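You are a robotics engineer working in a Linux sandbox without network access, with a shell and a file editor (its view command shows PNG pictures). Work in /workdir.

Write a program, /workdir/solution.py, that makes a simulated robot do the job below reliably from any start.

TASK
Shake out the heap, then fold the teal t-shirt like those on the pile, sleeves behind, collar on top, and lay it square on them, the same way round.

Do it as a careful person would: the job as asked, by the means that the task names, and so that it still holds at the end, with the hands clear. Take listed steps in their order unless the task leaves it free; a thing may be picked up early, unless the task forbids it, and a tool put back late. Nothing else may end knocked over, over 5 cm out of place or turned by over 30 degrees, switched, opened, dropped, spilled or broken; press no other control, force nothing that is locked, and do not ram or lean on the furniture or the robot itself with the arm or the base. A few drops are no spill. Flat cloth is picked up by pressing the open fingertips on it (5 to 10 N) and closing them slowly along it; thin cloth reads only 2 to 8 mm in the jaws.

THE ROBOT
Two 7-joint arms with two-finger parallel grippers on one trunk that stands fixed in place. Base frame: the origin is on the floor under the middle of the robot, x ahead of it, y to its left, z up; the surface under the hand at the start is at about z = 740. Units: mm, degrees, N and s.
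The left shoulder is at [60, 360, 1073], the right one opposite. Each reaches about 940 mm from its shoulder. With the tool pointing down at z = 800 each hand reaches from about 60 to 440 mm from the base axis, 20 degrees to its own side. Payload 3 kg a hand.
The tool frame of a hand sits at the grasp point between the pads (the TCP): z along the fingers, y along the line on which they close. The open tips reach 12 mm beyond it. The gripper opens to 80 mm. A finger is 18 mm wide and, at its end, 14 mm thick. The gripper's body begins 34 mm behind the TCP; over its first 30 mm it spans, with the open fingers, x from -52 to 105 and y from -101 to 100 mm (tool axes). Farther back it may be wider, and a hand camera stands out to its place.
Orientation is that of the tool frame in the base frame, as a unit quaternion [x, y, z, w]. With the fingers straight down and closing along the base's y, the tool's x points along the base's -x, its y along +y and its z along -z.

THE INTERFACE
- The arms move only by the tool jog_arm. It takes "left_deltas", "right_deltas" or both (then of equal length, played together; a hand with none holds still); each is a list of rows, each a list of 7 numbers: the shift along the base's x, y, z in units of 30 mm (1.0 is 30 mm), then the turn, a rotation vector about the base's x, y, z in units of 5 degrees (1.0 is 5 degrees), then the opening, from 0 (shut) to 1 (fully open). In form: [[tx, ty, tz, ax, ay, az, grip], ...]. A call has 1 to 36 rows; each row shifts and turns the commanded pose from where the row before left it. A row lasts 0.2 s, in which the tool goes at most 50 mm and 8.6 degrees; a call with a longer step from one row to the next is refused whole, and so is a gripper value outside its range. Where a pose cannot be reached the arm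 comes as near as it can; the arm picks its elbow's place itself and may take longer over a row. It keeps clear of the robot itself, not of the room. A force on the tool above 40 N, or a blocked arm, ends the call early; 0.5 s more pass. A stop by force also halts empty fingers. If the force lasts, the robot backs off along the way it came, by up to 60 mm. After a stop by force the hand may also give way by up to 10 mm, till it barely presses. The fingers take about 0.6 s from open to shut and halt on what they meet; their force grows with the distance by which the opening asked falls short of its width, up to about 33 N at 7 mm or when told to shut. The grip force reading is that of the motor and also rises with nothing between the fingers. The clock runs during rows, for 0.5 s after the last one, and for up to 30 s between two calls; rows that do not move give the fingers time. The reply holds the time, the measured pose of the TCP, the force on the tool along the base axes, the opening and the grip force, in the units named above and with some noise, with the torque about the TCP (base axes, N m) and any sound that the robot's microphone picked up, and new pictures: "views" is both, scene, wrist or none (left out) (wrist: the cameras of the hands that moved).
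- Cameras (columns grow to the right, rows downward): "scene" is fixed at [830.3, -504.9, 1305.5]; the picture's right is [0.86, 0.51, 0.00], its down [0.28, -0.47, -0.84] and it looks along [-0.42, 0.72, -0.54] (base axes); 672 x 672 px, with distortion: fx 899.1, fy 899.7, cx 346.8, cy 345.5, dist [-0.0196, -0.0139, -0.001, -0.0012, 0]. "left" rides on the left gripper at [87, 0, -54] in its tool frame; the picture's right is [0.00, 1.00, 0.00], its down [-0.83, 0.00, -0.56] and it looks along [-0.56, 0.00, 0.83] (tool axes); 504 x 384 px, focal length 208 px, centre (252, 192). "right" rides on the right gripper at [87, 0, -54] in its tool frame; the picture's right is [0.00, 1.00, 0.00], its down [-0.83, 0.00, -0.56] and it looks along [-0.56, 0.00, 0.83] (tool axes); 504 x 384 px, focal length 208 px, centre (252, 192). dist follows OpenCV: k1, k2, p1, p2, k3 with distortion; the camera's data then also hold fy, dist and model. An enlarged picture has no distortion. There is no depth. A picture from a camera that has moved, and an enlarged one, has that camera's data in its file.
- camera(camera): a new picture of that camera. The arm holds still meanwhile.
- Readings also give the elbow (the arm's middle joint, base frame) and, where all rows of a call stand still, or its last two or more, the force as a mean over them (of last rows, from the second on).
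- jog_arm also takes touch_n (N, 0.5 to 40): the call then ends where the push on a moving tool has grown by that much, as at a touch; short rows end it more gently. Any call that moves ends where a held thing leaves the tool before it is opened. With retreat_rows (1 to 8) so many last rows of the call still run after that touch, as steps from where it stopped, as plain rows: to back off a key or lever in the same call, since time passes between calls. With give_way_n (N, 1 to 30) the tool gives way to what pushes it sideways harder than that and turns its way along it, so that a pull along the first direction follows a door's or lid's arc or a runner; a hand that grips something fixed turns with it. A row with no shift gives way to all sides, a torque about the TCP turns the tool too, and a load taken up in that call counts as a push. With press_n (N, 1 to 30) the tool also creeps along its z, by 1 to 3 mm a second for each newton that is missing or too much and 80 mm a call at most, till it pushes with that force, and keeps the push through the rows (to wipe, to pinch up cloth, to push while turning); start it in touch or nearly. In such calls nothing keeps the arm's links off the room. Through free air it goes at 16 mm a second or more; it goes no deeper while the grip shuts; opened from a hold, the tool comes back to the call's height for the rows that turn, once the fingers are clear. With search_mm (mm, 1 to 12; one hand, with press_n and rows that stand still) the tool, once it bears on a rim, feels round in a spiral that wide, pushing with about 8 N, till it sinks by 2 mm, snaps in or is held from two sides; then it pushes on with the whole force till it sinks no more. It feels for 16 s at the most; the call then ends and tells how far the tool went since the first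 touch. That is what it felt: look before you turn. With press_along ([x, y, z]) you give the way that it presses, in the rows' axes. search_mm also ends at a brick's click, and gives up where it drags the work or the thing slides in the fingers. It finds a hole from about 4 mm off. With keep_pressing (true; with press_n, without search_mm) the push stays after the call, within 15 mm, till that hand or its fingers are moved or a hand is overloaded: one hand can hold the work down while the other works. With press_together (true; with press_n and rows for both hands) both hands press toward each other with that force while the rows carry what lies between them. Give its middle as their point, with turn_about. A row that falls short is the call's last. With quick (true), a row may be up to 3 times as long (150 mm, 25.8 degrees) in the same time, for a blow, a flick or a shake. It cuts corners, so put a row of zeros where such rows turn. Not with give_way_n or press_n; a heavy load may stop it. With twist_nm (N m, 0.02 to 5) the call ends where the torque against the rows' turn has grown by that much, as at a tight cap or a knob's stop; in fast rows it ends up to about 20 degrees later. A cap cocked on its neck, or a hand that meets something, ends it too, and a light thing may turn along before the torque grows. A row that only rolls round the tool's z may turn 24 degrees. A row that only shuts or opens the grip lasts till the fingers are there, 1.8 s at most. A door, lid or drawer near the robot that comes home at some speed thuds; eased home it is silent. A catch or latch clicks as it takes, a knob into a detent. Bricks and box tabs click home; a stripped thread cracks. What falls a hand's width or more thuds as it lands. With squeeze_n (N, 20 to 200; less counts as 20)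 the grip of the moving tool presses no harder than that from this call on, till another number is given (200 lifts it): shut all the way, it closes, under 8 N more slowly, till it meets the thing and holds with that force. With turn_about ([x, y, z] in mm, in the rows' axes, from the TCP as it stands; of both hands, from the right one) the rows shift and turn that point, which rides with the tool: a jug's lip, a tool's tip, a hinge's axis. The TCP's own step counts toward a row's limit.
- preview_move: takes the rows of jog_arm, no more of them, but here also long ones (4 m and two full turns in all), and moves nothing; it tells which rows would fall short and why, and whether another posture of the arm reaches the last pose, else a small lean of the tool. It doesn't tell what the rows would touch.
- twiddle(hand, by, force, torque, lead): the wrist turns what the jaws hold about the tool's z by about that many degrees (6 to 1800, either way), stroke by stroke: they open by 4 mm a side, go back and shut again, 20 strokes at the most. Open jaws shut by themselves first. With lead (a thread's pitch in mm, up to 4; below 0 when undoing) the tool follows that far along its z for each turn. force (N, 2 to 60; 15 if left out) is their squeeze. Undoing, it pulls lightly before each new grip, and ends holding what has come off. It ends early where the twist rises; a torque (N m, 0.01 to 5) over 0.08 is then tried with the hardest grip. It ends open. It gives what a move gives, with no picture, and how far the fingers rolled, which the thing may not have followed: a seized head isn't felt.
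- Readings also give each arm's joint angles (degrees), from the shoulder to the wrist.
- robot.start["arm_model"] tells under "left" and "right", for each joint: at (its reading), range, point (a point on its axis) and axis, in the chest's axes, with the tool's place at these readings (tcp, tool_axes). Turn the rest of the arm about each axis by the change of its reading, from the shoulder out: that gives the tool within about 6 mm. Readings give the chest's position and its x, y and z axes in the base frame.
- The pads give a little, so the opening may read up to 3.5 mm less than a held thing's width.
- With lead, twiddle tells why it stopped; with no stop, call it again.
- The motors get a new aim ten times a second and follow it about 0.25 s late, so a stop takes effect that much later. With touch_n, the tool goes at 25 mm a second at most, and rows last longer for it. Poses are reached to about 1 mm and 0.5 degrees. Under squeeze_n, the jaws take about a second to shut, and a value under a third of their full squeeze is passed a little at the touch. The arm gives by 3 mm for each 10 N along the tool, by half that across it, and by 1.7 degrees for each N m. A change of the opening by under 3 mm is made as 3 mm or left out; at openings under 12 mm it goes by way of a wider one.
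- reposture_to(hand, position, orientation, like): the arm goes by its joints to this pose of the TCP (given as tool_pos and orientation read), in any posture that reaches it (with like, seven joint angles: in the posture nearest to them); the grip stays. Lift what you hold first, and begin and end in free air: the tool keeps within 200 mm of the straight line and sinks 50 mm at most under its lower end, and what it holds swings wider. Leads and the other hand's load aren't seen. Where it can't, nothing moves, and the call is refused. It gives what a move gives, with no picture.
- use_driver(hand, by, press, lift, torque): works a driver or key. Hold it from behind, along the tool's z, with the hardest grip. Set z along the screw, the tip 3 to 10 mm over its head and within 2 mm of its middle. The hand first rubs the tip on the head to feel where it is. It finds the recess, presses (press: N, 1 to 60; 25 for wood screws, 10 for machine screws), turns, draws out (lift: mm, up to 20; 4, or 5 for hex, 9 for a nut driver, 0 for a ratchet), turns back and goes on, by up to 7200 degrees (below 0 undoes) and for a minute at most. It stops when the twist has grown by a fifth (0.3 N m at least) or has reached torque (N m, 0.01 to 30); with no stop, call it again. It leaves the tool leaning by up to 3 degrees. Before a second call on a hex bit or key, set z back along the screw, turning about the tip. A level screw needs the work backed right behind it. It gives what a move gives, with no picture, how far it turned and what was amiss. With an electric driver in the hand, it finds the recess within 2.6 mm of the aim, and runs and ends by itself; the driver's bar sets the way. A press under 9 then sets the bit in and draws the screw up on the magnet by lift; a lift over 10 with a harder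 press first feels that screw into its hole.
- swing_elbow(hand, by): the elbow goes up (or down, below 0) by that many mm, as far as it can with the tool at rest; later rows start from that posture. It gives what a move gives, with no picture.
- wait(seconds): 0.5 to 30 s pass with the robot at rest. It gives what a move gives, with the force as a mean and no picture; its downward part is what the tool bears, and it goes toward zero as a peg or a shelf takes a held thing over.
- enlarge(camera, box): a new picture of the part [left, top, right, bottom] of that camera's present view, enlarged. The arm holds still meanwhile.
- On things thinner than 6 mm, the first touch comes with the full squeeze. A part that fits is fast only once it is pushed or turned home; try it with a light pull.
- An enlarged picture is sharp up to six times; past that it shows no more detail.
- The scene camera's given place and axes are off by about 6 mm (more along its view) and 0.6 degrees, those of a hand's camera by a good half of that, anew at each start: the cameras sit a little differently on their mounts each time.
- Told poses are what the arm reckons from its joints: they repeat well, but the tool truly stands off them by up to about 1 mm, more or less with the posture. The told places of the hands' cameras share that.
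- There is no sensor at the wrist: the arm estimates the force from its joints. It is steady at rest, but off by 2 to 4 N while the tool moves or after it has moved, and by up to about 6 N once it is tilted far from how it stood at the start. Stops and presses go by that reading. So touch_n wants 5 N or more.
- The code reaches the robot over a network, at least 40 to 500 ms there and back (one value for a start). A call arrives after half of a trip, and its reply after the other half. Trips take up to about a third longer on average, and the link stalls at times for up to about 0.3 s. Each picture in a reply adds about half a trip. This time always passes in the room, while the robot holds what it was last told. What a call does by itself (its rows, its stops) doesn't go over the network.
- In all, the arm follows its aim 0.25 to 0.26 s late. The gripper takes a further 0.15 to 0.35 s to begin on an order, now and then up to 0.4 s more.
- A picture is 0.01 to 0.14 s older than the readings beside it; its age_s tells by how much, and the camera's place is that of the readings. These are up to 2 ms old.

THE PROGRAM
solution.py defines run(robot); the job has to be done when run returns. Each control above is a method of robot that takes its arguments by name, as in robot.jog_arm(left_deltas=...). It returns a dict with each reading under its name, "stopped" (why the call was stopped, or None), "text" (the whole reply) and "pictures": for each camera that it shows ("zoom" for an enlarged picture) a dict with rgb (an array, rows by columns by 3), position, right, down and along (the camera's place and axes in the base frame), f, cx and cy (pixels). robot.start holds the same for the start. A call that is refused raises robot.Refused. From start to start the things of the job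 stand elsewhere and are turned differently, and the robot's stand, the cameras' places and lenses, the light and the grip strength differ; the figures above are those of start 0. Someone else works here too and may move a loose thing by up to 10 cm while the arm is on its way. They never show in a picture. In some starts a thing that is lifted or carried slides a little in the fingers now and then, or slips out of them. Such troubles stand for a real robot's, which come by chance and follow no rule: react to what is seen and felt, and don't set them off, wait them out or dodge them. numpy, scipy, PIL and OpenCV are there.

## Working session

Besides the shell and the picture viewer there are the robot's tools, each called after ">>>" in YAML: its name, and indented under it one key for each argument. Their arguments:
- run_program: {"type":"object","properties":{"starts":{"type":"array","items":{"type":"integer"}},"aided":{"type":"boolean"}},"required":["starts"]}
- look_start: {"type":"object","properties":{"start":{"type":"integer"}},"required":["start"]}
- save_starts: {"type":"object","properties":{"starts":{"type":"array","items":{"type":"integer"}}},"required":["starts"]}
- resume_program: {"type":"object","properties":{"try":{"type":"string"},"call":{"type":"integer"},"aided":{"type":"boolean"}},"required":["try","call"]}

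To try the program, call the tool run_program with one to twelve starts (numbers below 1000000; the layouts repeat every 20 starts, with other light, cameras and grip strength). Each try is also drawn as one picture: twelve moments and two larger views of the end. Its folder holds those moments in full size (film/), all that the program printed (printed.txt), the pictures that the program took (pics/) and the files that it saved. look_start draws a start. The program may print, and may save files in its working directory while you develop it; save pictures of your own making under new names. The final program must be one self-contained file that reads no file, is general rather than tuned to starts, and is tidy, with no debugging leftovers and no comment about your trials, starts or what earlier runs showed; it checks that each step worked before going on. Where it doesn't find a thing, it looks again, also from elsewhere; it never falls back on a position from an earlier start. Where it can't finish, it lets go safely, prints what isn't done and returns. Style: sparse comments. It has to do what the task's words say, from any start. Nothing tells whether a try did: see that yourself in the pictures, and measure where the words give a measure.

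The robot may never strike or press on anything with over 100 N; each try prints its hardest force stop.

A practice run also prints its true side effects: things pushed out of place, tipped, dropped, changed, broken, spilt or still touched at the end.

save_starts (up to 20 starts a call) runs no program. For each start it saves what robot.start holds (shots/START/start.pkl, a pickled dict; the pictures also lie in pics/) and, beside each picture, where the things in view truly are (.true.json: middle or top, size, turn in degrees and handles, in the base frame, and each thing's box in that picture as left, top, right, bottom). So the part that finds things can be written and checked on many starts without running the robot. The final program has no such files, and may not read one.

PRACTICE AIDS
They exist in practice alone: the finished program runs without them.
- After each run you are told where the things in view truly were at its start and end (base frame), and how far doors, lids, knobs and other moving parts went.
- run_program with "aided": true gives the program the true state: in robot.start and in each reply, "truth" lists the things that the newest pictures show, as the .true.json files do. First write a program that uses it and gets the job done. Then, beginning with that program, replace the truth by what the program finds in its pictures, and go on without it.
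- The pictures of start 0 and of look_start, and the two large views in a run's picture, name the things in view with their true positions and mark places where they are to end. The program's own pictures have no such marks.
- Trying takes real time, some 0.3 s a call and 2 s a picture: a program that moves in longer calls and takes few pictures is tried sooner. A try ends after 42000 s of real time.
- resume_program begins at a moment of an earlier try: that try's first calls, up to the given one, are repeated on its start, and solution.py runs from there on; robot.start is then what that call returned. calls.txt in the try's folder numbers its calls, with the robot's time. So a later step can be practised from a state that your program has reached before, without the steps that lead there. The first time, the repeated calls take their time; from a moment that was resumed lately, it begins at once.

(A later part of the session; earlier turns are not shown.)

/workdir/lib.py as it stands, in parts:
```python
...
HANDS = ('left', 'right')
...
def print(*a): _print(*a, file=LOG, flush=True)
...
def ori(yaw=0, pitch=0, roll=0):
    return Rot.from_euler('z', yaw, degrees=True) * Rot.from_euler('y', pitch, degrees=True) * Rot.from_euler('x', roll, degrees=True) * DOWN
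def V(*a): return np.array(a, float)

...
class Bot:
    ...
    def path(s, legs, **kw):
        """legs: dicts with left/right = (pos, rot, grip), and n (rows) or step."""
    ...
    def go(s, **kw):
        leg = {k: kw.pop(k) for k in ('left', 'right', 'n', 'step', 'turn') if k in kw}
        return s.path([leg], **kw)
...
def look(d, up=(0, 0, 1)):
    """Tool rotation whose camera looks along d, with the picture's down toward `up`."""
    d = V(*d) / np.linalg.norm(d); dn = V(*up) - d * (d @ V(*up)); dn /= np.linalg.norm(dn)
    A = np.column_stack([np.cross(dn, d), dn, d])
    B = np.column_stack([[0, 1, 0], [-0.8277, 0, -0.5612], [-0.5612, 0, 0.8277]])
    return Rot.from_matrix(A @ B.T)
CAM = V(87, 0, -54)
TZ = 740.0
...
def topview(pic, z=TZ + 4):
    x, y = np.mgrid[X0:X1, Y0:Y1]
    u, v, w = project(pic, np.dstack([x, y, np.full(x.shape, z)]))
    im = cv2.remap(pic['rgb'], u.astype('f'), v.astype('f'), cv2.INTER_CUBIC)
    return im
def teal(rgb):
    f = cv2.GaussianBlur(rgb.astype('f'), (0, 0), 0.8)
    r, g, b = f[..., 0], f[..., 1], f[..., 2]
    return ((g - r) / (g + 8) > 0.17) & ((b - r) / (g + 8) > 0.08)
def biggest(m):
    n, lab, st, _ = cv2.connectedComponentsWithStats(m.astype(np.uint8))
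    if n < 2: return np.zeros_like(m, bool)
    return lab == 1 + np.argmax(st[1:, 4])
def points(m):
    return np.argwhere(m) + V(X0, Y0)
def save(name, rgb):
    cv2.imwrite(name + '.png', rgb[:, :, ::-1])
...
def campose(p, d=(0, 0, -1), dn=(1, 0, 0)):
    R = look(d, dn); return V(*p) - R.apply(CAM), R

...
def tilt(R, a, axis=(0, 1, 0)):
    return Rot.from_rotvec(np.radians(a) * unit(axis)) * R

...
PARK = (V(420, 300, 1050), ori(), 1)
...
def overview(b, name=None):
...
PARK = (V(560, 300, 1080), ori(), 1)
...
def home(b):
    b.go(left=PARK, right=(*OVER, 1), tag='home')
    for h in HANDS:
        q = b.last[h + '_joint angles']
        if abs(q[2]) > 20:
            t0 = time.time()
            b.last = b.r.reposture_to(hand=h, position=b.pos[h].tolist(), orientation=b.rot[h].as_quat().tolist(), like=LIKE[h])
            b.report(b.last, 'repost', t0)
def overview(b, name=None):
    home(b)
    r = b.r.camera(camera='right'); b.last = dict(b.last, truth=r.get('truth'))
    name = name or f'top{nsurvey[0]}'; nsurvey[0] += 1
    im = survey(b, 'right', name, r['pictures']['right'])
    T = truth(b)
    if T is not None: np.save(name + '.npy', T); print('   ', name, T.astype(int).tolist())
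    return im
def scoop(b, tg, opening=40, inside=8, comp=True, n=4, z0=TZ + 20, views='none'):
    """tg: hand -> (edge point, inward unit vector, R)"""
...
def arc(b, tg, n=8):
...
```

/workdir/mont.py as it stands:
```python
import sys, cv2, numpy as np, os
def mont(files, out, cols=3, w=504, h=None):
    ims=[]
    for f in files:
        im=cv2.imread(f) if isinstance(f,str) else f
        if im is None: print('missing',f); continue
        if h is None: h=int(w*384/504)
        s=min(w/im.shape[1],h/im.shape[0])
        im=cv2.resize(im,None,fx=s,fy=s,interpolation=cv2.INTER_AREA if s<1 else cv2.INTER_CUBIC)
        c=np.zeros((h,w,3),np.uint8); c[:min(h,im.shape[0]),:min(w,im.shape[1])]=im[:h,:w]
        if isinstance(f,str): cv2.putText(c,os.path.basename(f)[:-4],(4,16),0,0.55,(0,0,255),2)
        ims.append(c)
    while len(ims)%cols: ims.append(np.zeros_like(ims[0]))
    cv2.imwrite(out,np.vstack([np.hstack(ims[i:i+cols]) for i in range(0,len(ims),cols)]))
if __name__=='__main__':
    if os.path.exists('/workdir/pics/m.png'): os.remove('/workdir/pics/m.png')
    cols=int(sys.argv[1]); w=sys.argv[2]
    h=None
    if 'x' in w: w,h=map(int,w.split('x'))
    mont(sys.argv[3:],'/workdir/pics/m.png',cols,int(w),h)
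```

View /workdir/pics/m.png

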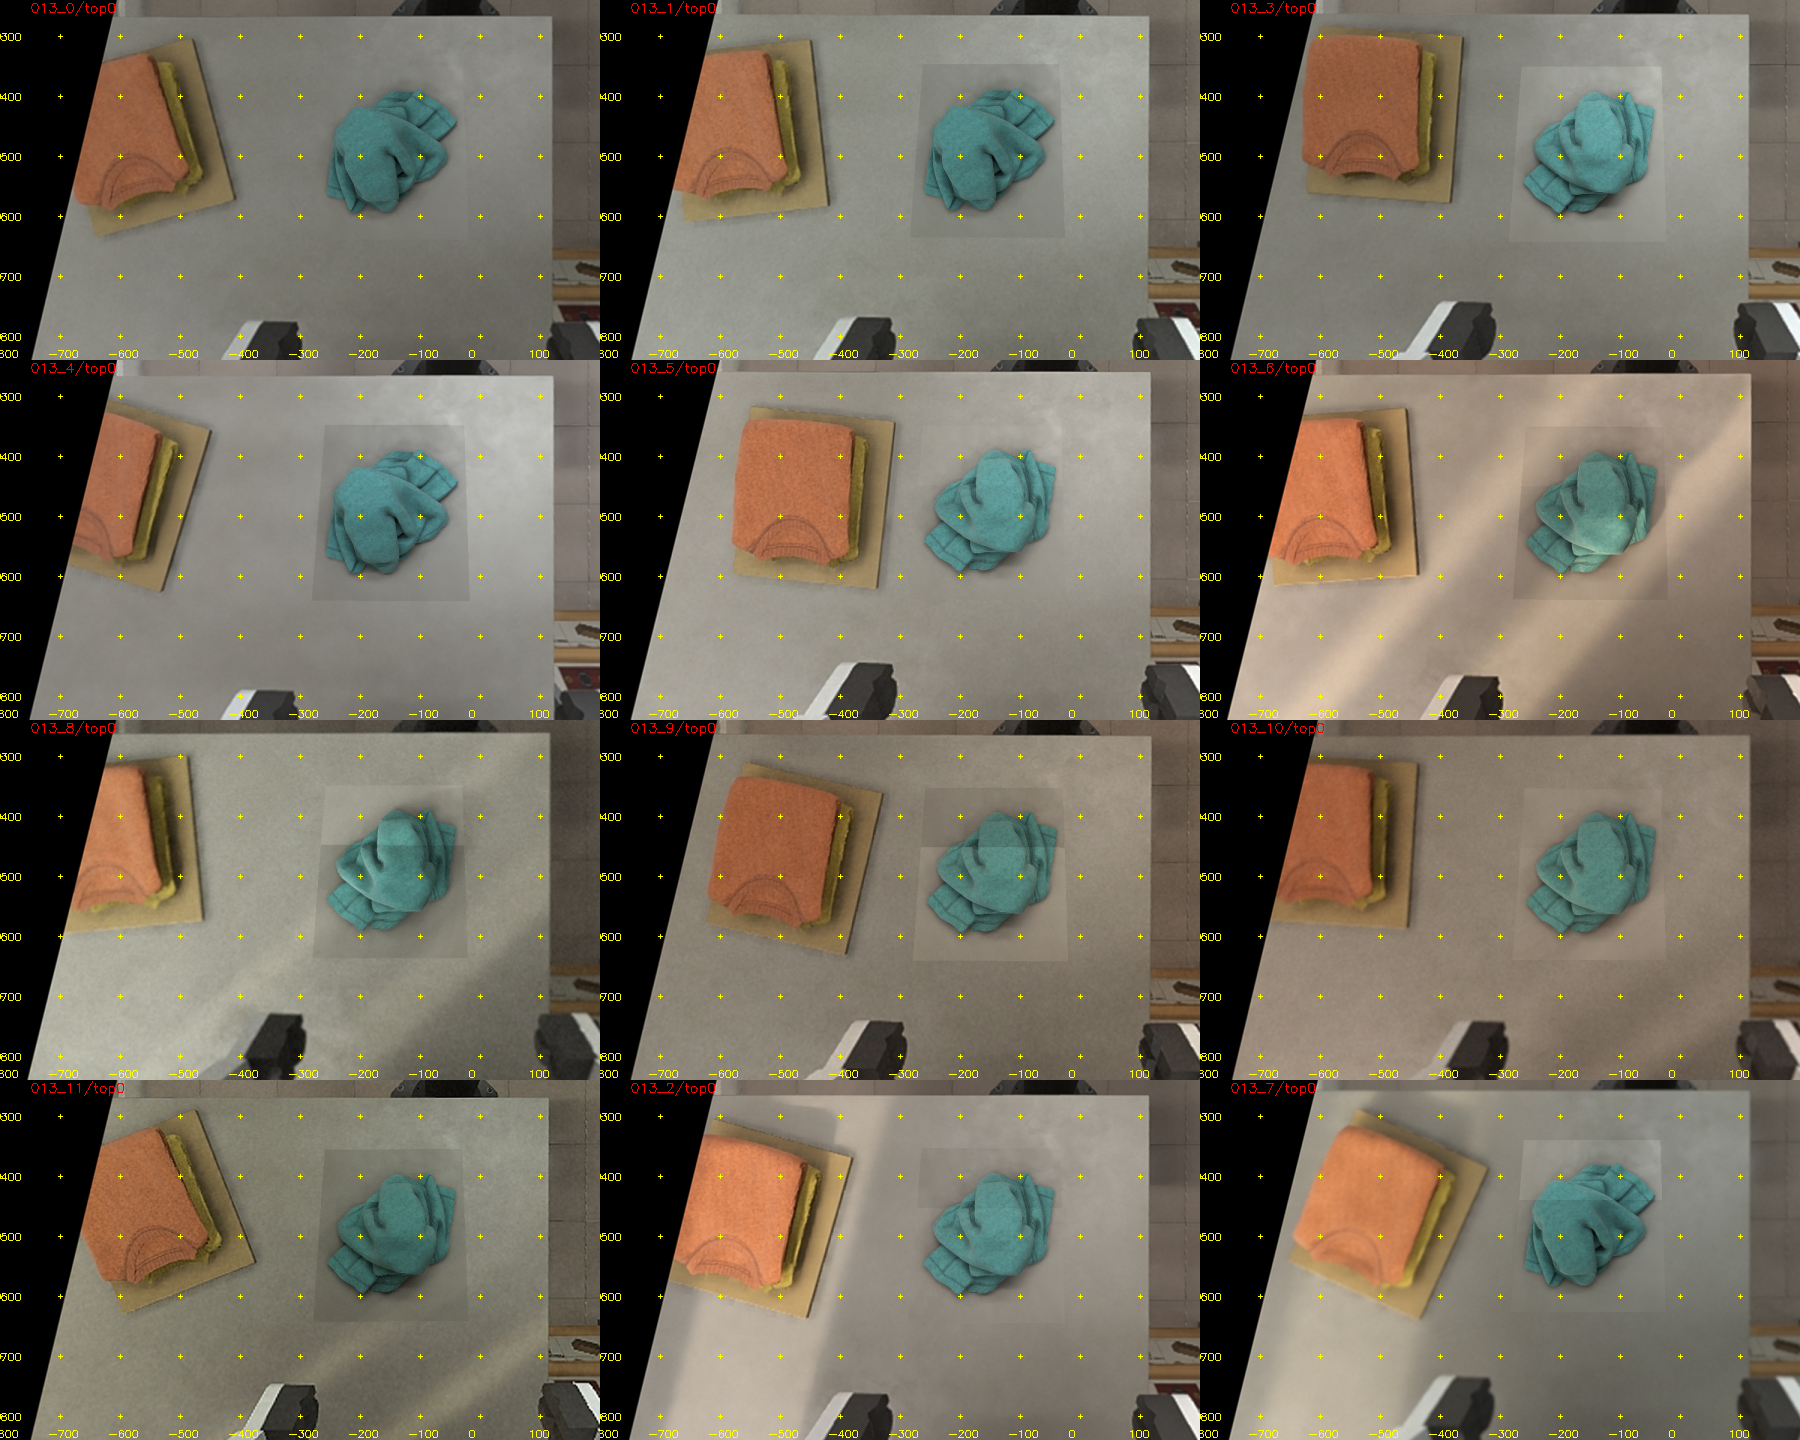

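```bash
cd /workdir && tail -22 runs/016_start6/calls.txt | tr '\n' ';'
cat > solution.py <<'E'
import sys; sys.path.insert(0, '/workdir')
from lib import *
def run(robot):
    b = Bot(robot)
    im = overview(b)
    P = points(biggest(teal(im)))
    x0 = P[:, 0].min()
    E = P[P[:, 0] > P[:, 0].max() - 40]; ym = (E[:, 1].min() + E[:, 1].max()) / 2
    tg = {}
    for h, s in (('left', 1), ('right', -1)):
        y = ym + s * 73; x = P[abs(P[:, 1] - y) < 5][:, 0].max()
        tg[h] = V(x - 4, y), V(-1, 0), tilt(ori(-s * 90), -s * 12, (1, 0, 0))
    b.path([{h: (V(*(tg[h][0] + V(-80, s * 80)), 950), tg[h][2], .5) for h, s in (('left', 1), ('right', -1))}])
    scoop(b, tg, opening=50, inside=10, z0=TZ + 26, views='wrist', n=7)
    if min(b.last[h + '_grip_width'] for h in HANDS) < .8: return
    E = P[abs(P[:, 0] - x0 - 60) < 10]; ym = (E[:, 1].min() + E[:, 1].max()) / 2
    legs = arc(b, {h: (V(x0 + 50, ym + s * 73, 782), 150, tilt(tilt(ori(-s * 90), -s * 12, (1, 0, 0)), -15)) for h, s in (('left', 1), ('right', -1))}, 10)
    b.path(legs[:6], views='both', tag='arc')
    b.path(legs[6:], views='both', tag='arc')
    b.path([dict({h: (None, None, .3) for h in HANDS}, n=1), {h: (b.pos[h] + V(-25, 0, 8),) for h in HANDS}, {h: (b.pos[h] + V(10, 0, 100),) for h in HANDS}], views='wrist', tag='rel')
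    b.go(**{h: (V(480, -94 + s * 200, 950),) for h, s in (('left', 1), ('right', -1))})
    overview(b)
    b.go(right=(*campose((460, -560, 1150), (.05, 0, -1)), 1))
    r = b.r.camera(camera='right'); print([t for t in r['truth'] if 'fold' in t['name']])
    save('pile', topview(r['pictures']['right'], 789))
    home(b)
E
```

```text
62 151.1 s jog_arm;63 152.2 s jog_arm;64 153.7 s jog_arm;65 157.7 s jog_arm;66 160.1 s jog_arm;67 162.1 s jog_arm;68 163.8 s jog_arm;69 166.6 s reposture_to;70 166.7 s camera;71 166.8 s enlarge;72 167.0 s enlarge;73 171.1 s jog_arm;74 172.9 s jog_arm;75 174.1 s jog_arm;76 176.0 s jog_arm;77 181.4 s jog_arm;78 183.5 s jog_arm;79 185.9 s jog_arm;80 189.6 s jog_arm;81 189.6 s camera;82 189.8 s enlarge;83 190.0 s enlarge;
```

>>> resume_program:
  try: "016_start6"
  call: 72
  aided: true

```text
start 6: the program ran to its end; ended at 199 s after 20 calls; force stops 0; side effects: none; picture: runs/017_start6/film.png
truly, at the start (base frame, mm): teal t-shirt middle [493.0, -141.0, 772.0], its own corners (two of the hem, then the upper outer ends) [[414.0, -145.0, 741.0], [486.0, -137.0, 741.0], [542.0, -239.0, 741.0], [438.0, -64.0, 741.0]], the middle of its top edge [577.0, -163.0, 745.0], 20% lying open
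truly, at the end (base frame, mm): teal t-shirt middle [438.0, -98.0, 755.0], its own corners (two of the hem, then the upper outer ends) [[324.0, -87.0, 744.0], [328.0, -161.0, 757.0], [450.0, -78.0, 763.0], [394.0, -92.0, 752.0]], the middle of its top edge [333.0, -97.0, 742.0], 25% lying open; foam whipper leaflet middle [994.0, 430.0, 1193.0], turned -90.0 degrees
```

```bash
cd /workdir; D=$(ls -d runs/* | tail -1); grep -v '^      ' $D/log.txt | cut -c1-320; python3 tv.py 260,800,-750,130 2 1.0 $D/top1.png $D/pile.png; tail -3 $D/calls.txt
```

```text
[home] t=168 (1) |l 560 300 1080.4 F -1 0 -2 w79.6 |r 559 -101 1136.2 F 0 -2 -2 w80.1
    top0 [[752, -76, 750], [753, -144, 764], [451, -84, 771], [389, -93, 756], [327, -97, 742]]
[] t=172 (3) |l 674 60 951.3 F -1 1 -1 w39.5 |r 672 -247 950.9 F 2 1 -2 w40.0
[above] t=175 (25) |l 744 -22 766.6 F -2 -0 -0 w49.7 |r 741 -168 765.3 F -0 -0 -1 w49.4
[press] t=176 (26) |l 744 -23 758.3 F -3 2 1 w49.7 |r 742 -166 757.2 F -0 -1 -1 w49.7
    T (753 -77 750) (750 -148 764) (451 -84 771) (389 -93 756) (327 -97 742) 0.5 790.0 {}
[close] t=178 (53) |l 722 -24 757.7 F 0 0 5 w7.0 |r 720 -164 755.6 F 2 -1 6 w2.6
    T (745 -69 764) (729 -152 759) (457 -83 772) (395 -92 756) (333 -97 742) 0.47 790.0 {}
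[arc] t=181 (76) |l 487 -25 912.2 F -0 1 -1 w6.8 |r 486 -170 910.4 F 1 -2 -1 w2.6
    T (498 -78 919) (495 -157 914) (457 -83 771) (395 -92 756) (333 -97 742) 0.26 929.0 {}
[arc] t=183 (74) |l 364 -26 778.2 F -0 0 -0 w6.8 |r 363 -173 777.6 F 0 0 -0 w2.6
    T (371 -81 785) (372 -159 783) (450 -78 763) (394 -92 751) (333 -97 742) 0.24 802.0 {}
[rel] t=186 (82) |l 374 -26 877.7 F -0 1 -2 w23.7 |r 374 -173 876.9 F 1 -1 -0 w23.7
    T (324 -87 744) (328 -161 757) (450 -78 763) (394 -92 752) (333 -97 742) 0.25 791.0 {}
[] t=188 (2) |l 479 107 945.6 F -1 1 -1 w23.7 |r 479 -295 945.8 F 1 -0 -1 w23.7
[home] t=191 (3) |l 560 300 1075.1 F -0 -1 -0 w79.8 |r 558 -100 1130.9 F 1 -1 -2 w79.6
[repost] t=192 (1) |l 560 300 1075.5 F -1 -1 -0 w79.8 |r 559 -100 1136.1 F 0 0 -1 w79.6
    top1 [[324, -87, 744], [328, -161, 757], [450, -78, 763], [394, -92, 752], [333, -97, 742]]
[] t=196 (3) |l 560 300 1075.5 F -1 -0 -0 w79.8 |r 506 -560 1058.1 F -0 0 -1 w79.6
[{'name': 'folded orange t-shirt', 'centre': [462.0, -572.0, 779.0], 'size': [189.0, 229.0, 21.0], 'yaw': -85.0, 'tilt': 0, 'foot_top_z': [769.0, 789.0]}, {'name': 'folded yellow t-shirt', 'centre': [467.0, -566.0, 758.0], 'size': [189.0, 229.0, 21.0], 'yaw': -88.0, 'tilt': 0, 'foot_top_z': [748.0, 769.0]}]
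[home] t=199 (3) |l 559 300 1075.9 F -2 0 -1 w79.8 |r 559 -100 1137.1 F -1 0 -0 w79.6
90 195.8 s jog_arm
91 195.9 s camera
92 198.8 s jog_arm
```

View /workdir/pics/m.png

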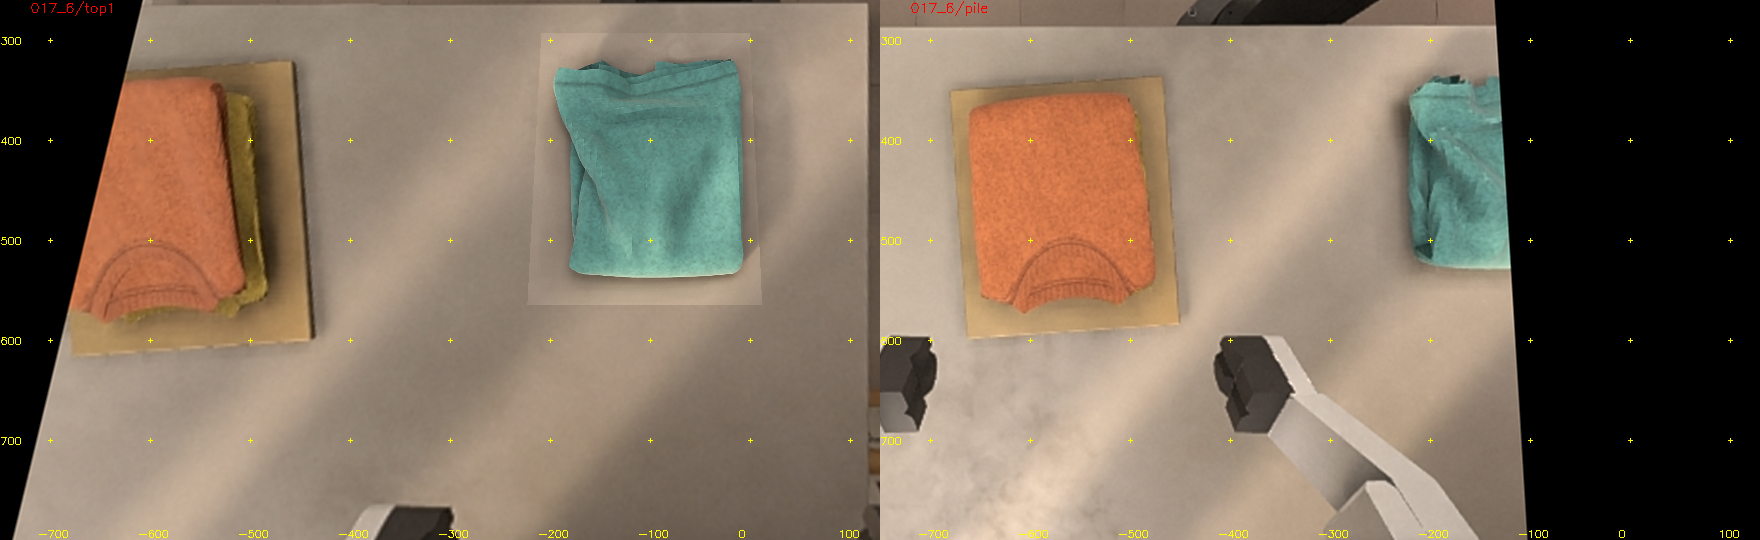

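```bash
cd /workdir && cat > solution.py <<'E'
import sys; sys.path.insert(0, '/workdir')
from lib import *
def side(b, name):
    r = b.r.camera(camera='left')
def run(robot):
    b = Bot(robot)
    R = tilt(ori(90), 12)
    Rl = look((0, -1, -0.35))
    b.go(left=(V(540, 220, 900) - Rl.apply(CAM), Rl, 1), right=(V(560, -96, 950), R, .7))
    scoop(b, {'right': (V(533, -96), V(-1, 0), R)}, opening=60, inside=10, z0=TZ + 36, n=8, views='both')
    side(b, 'a')
    p = b.pos['right'].copy()
    b.path([dict(right=(p + V(-20, 0, 60),), step=20), dict(right=(p + V(-90, 0, 180), ori(90)), step=25), dict(right=(p + V(-110, 0, 310),), step=25)], tag='lift', views='both')
    side(b, 'b')
    a = 5; d = V(np.cos(np.radians(a)), np.sin(np.radians(a)), 0); N = V(462, -572, 789) - 114.5 * d
    Rl = look((0, -1, -0.3))
    b.path([dict(right=(N + 275 * d + V(0, 0, 270), ori(90 + a)), left=(V(480, -150, 950) - Rl.apply(CAM), Rl, 1), step=30), dict(n=4)], tag='carry', views='both')
    b.path([dict(right=(N + 255 * d + V(0, 0, 225),), step=20), dict(right=(N + 160 * d + V(0, 0, 165),), step=20)], tag='lay', views='both')
    side(b, 'c')
    b.path([dict(right=(N + 85 * d + V(0, 0, 100),), step=20), dict(right=(N + 28 * d + V(0, 0, 34),), step=15)], tag='lay', views='both')
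    side(b, 'd')
    b.path([dict(right=(None, None, .6), n=2), dict(right=(N + 0 * d + V(0, 0, 42),), step=10), dict(right=(N + V(20, 0, 140),))], tag='rel', views='both')
    side(b, 'e')
    b.go(right=(*campose((460, -560, 1150), (.05, 0, -1)), 1), left=PARK)
    r = b.r.camera(camera='right')
    z = b.r.enlarge(camera='right', box=[152, 90, 352, 280])['pictures']['zoom']
    save('pile', topview(z, 805))
E
```

```text
(no output)
```

>>> resume_program:
  try: "017_start6"
  call: 92
  aided: true

```text
start 6: the program ran to its end; ended at 228 s after 17 calls; force stops 0; side effects: none; picture: runs/018_start6/film.png
truly, at the start (base frame, mm): teal t-shirt middle [493.0, -141.0, 772.0], its own corners (two of the hem, then the upper outer ends) [[414.0, -145.0, 741.0], [486.0, -137.0, 741.0], [542.0, -239.0, 741.0], [438.0, -64.0, 741.0]], the middle of its top edge [577.0, -163.0, 745.0], 20% lying open
truly, at the end (base frame, mm): teal t-shirt middle [446.0, -575.0, 807.0], its own corners (two of the hem, then the upper outer ends) [[529.0, -556.0, 795.0], [537.0, -622.0, 801.0], [436.0, -561.0, 808.0], [493.0, -563.0, 816.0]], the middle of its top edge [567.0, -562.0, 791.0], 24% lying open; folded orange t-shirt middle [462.0, -572.0, 779.0], turned -85.0 degrees; folded yellow t-shirt middle [467.0, -566.0, 758.0], turned -88.0 degrees; beige laundry board middle [467.0, -567.0, 744.0], turned -86.0 degrees; foam whipper leaflet middle [994.0, 430.0, 1193.0], turned -90.0 degrees
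```

```bash
cd /workdir; D=$(ls -d runs/* | tail -1); grep -v '^      ' $D/log.txt | cut -c1-320; ls $D/pics | grep png | tr '\n' ' '; python3 tv.py 280,640,-750,-390 1 1.4 $D/pile.png; cp pics/m.png pics/a.png;  python3 mont.py 3 600 $D/pics/*_left.png pics/a.png
```

```text
[] t=202 (3) |l 540 118 908.5 F -2 1 1 w79.8 |r 560 -96 949.4 F 1 -0 -0 w57.7
[above] t=203 (17) |l 540 118 907.3 F -0 1 0 w79.8 |r 523 -96 774.9 F 1 -1 -2 w60.6
[press] t=204 (35) |l 540 118 907.3 F -0 1 0 w79.8 |r 521 -97 765.6 F 1 -0 0 w60.6
    T (325 -87 744) (329 -161 757) (450 -79 759) (394 -92 752) (333 -97 742) 0.24 787.0 {}
[close] t=207 (89) |l 540 118 907.3 F -0 1 -0 w79.8 |r 493 -96 761.2 F 3 -0 4 w8.3
    T (320 -86 745) (322 -162 758) (443 -80 756) (386 -92 753) (327 -96 742) 0.23 784.0 {}
[lift] t=211 (124) |l 540 118 907.2 F -1 -0 1 w79.8 |r 381 -97 1068.6 F 2 -1 -1 w8.1
    T (351 -83 878) (357 -145 866) (371 -80 993) (379 -88 932) (396 -96 854) 0.09 1080.0 {}
[carry] t=216 (141) |l 481 -251 961.5 F -3 -1 0 w79.8 |r 619 -559 1055.1 F 1 -1 -1 w8.1
    T (586 -549 864) (602 -607 852) (606 -543 979) (615 -553 918) (632 -558 840) 0.09 1066.0 {}
[lay] t=218 (72) |l 481 -251 961.5 F -3 -1 0 w79.8 |r 504 -569 950.2 F 1 -0 -1 w8.1
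    T (527 -555 791) (559 -611 791) (499 -555 869) (532 -560 816) (585 -559 756) 0.12 961.0 {}
[lay] t=221 (96) |l 480 -251 961.6 F -2 0 1 w79.8 |r 374 -581 819.7 F 2 -0 0 w8.6
    T (526 -557 797) (534 -621 806) (430 -562 805) (487 -562 817) (562 -562 791) 0.22 842.0 {}
[rel] t=224 (80) |l 481 -251 961.3 F -1 -0 0 w79.8 |r 366 -583 926.1 F 1 -0 0 w48.6
    T (529 -556 795) (537 -622 801) (436 -561 808) (493 -563 816) (567 -562 791) 0.24 832.0 {}
[] t=228 (3) |l 562 298 1078.8 F -2 -0 -0 w79.8 |r 502 -562 1055.9 F -0 -0 0 w80.1
124_right.png 124_scene.png 125_right.png 125_scene.png 126_left.png 127_right.png 127_scene.png 128_left.png 129_left.png 129_right.png 129_scene.png 130_right.png 130_scene.png 131_left.png 132_right.png 132_scene.png 133_left.png 134_right.png 134_scene.png 135_left.png 137_right.png 138_zoom.png 
```

View /workdir/pics/m.png

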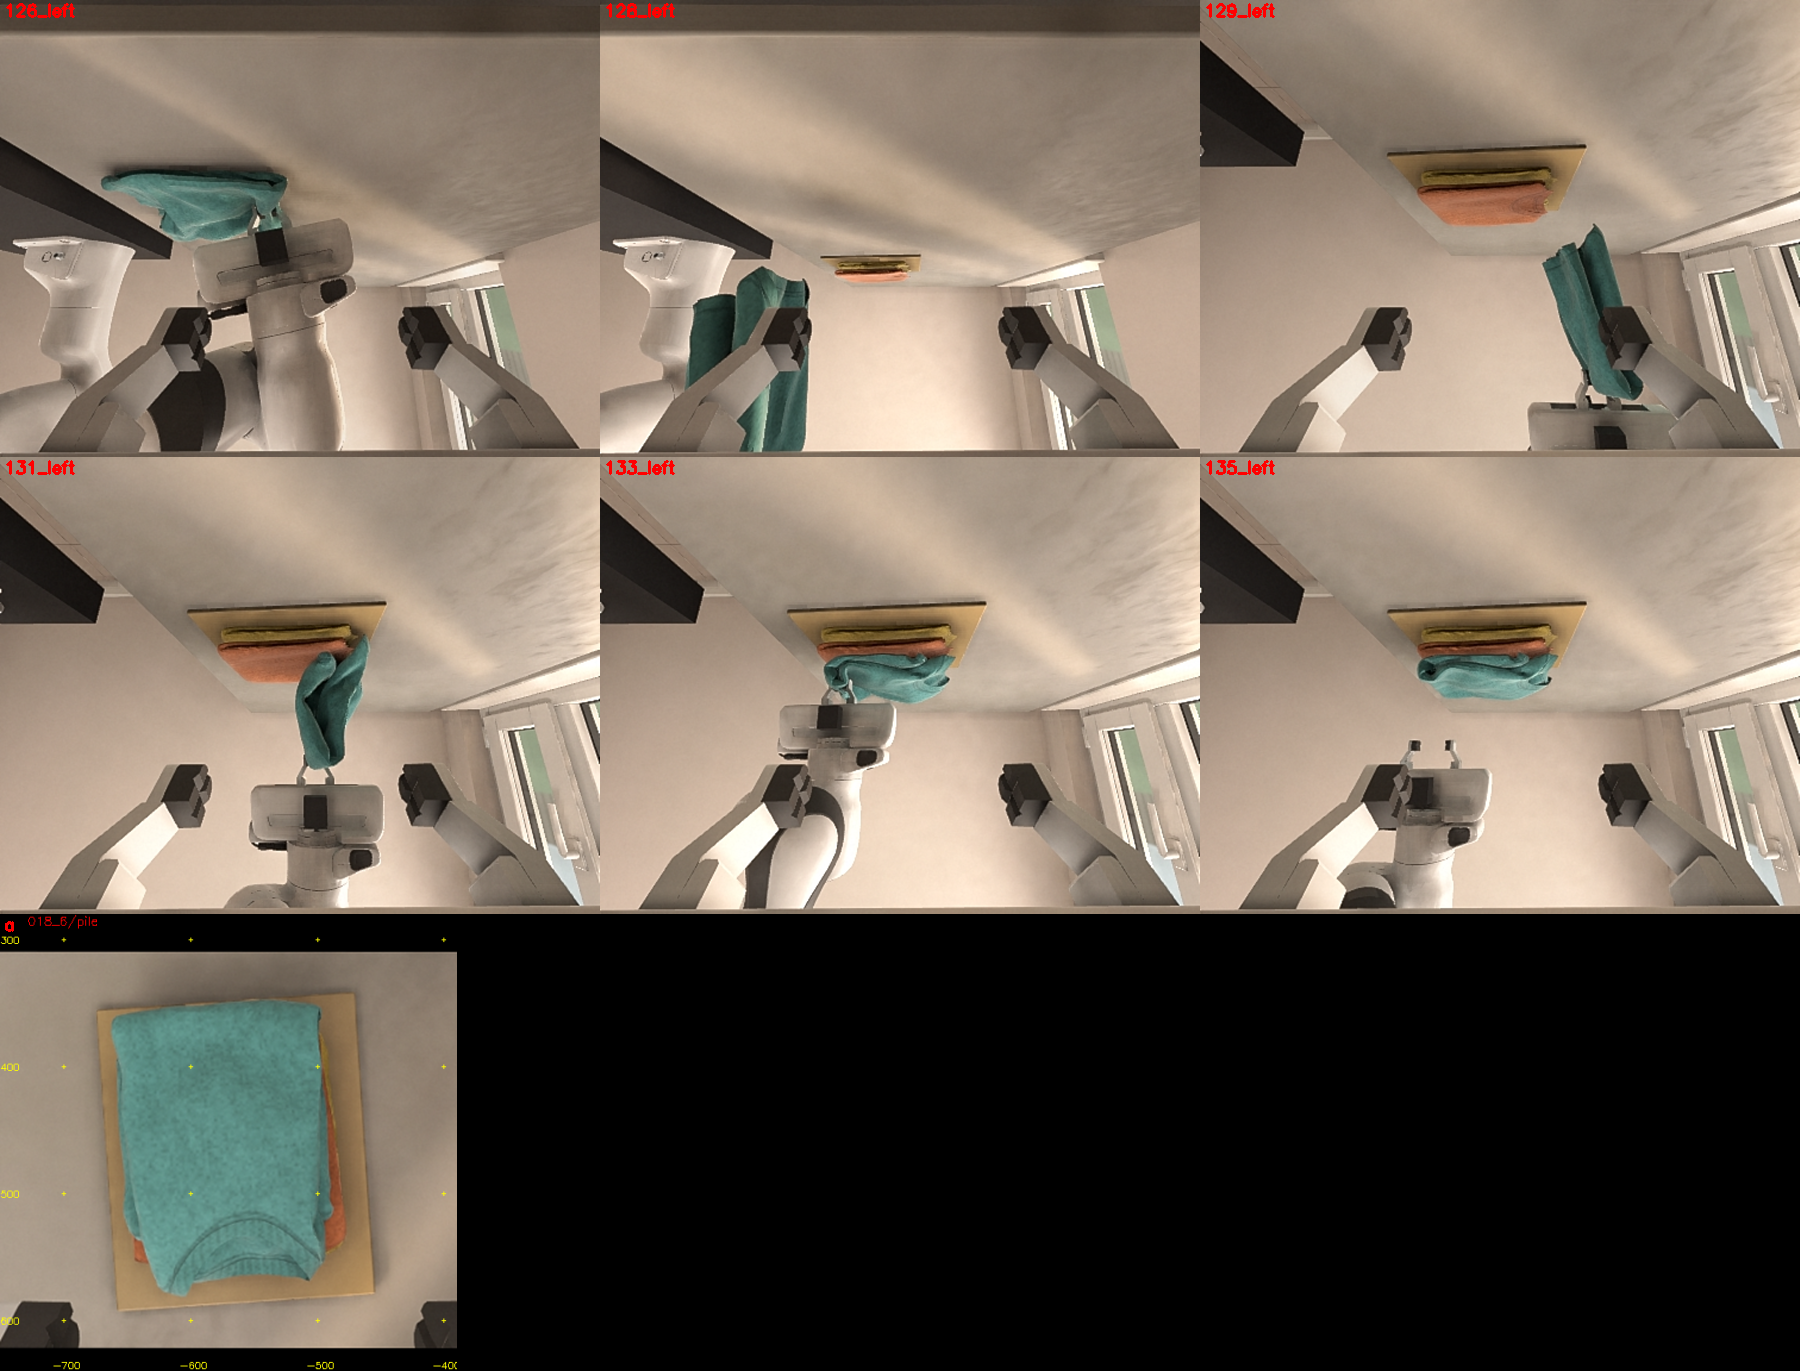

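View /workdir/runs/018_start6/film.png

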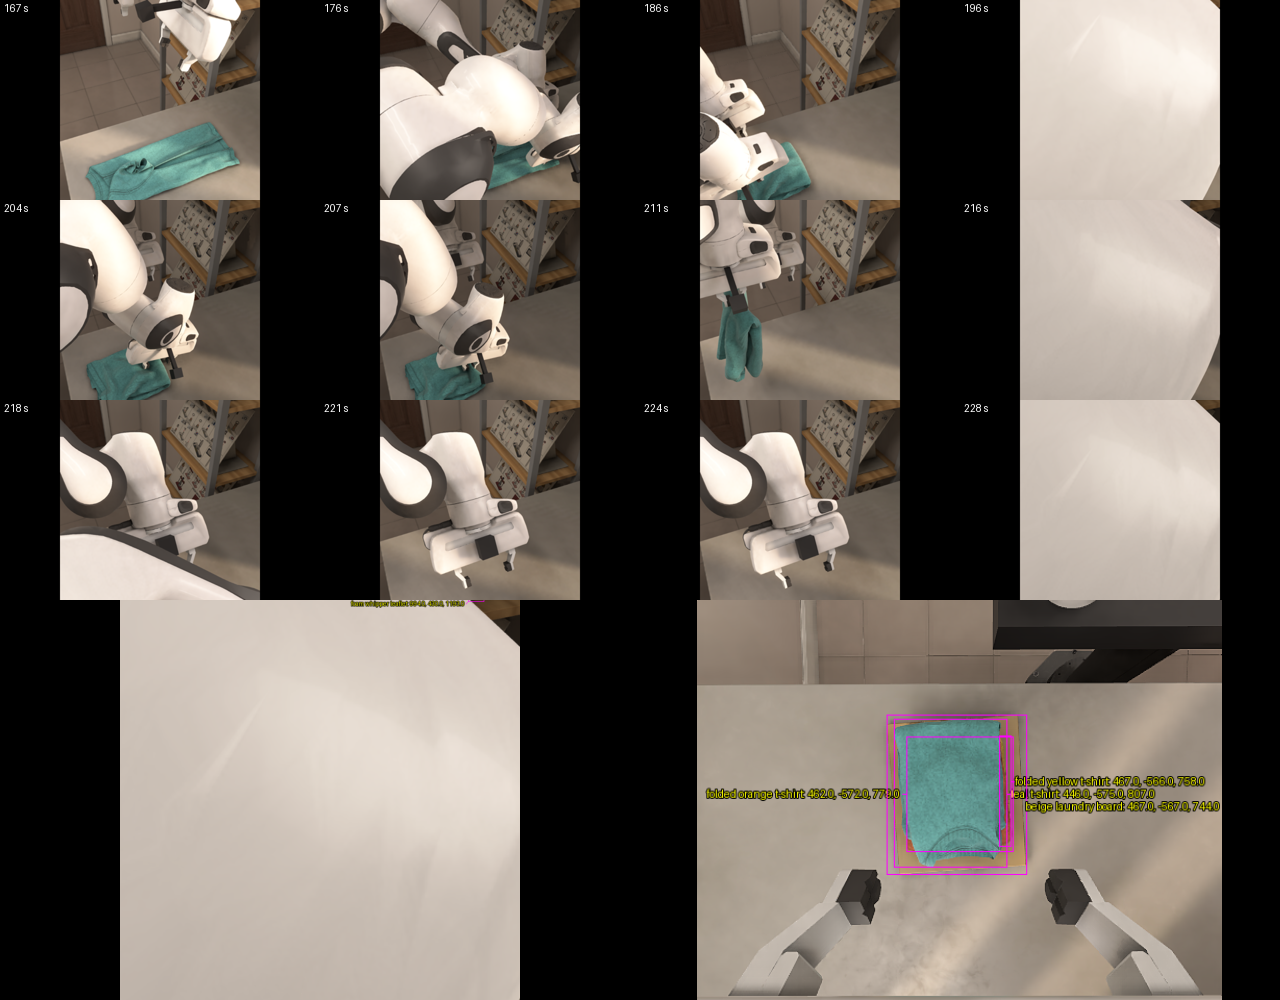

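```bash
cd /workdir && python3 tv.py 250,810,-420,160 4 0.8 runs/013_start{0,1,3,4,5,6,8,9,10,11}/top1.png runs/0{06,08}_start0/top1.png; cp pics/m.png pics/a.png; python3 tv.py 250,810,-420,160 4 0.8 runs/013_start{0,1,3,4,5,6,8,9,10,11}/top2.png runs/0{11,12}_start0/top1.png
```

```text
(no output)
```

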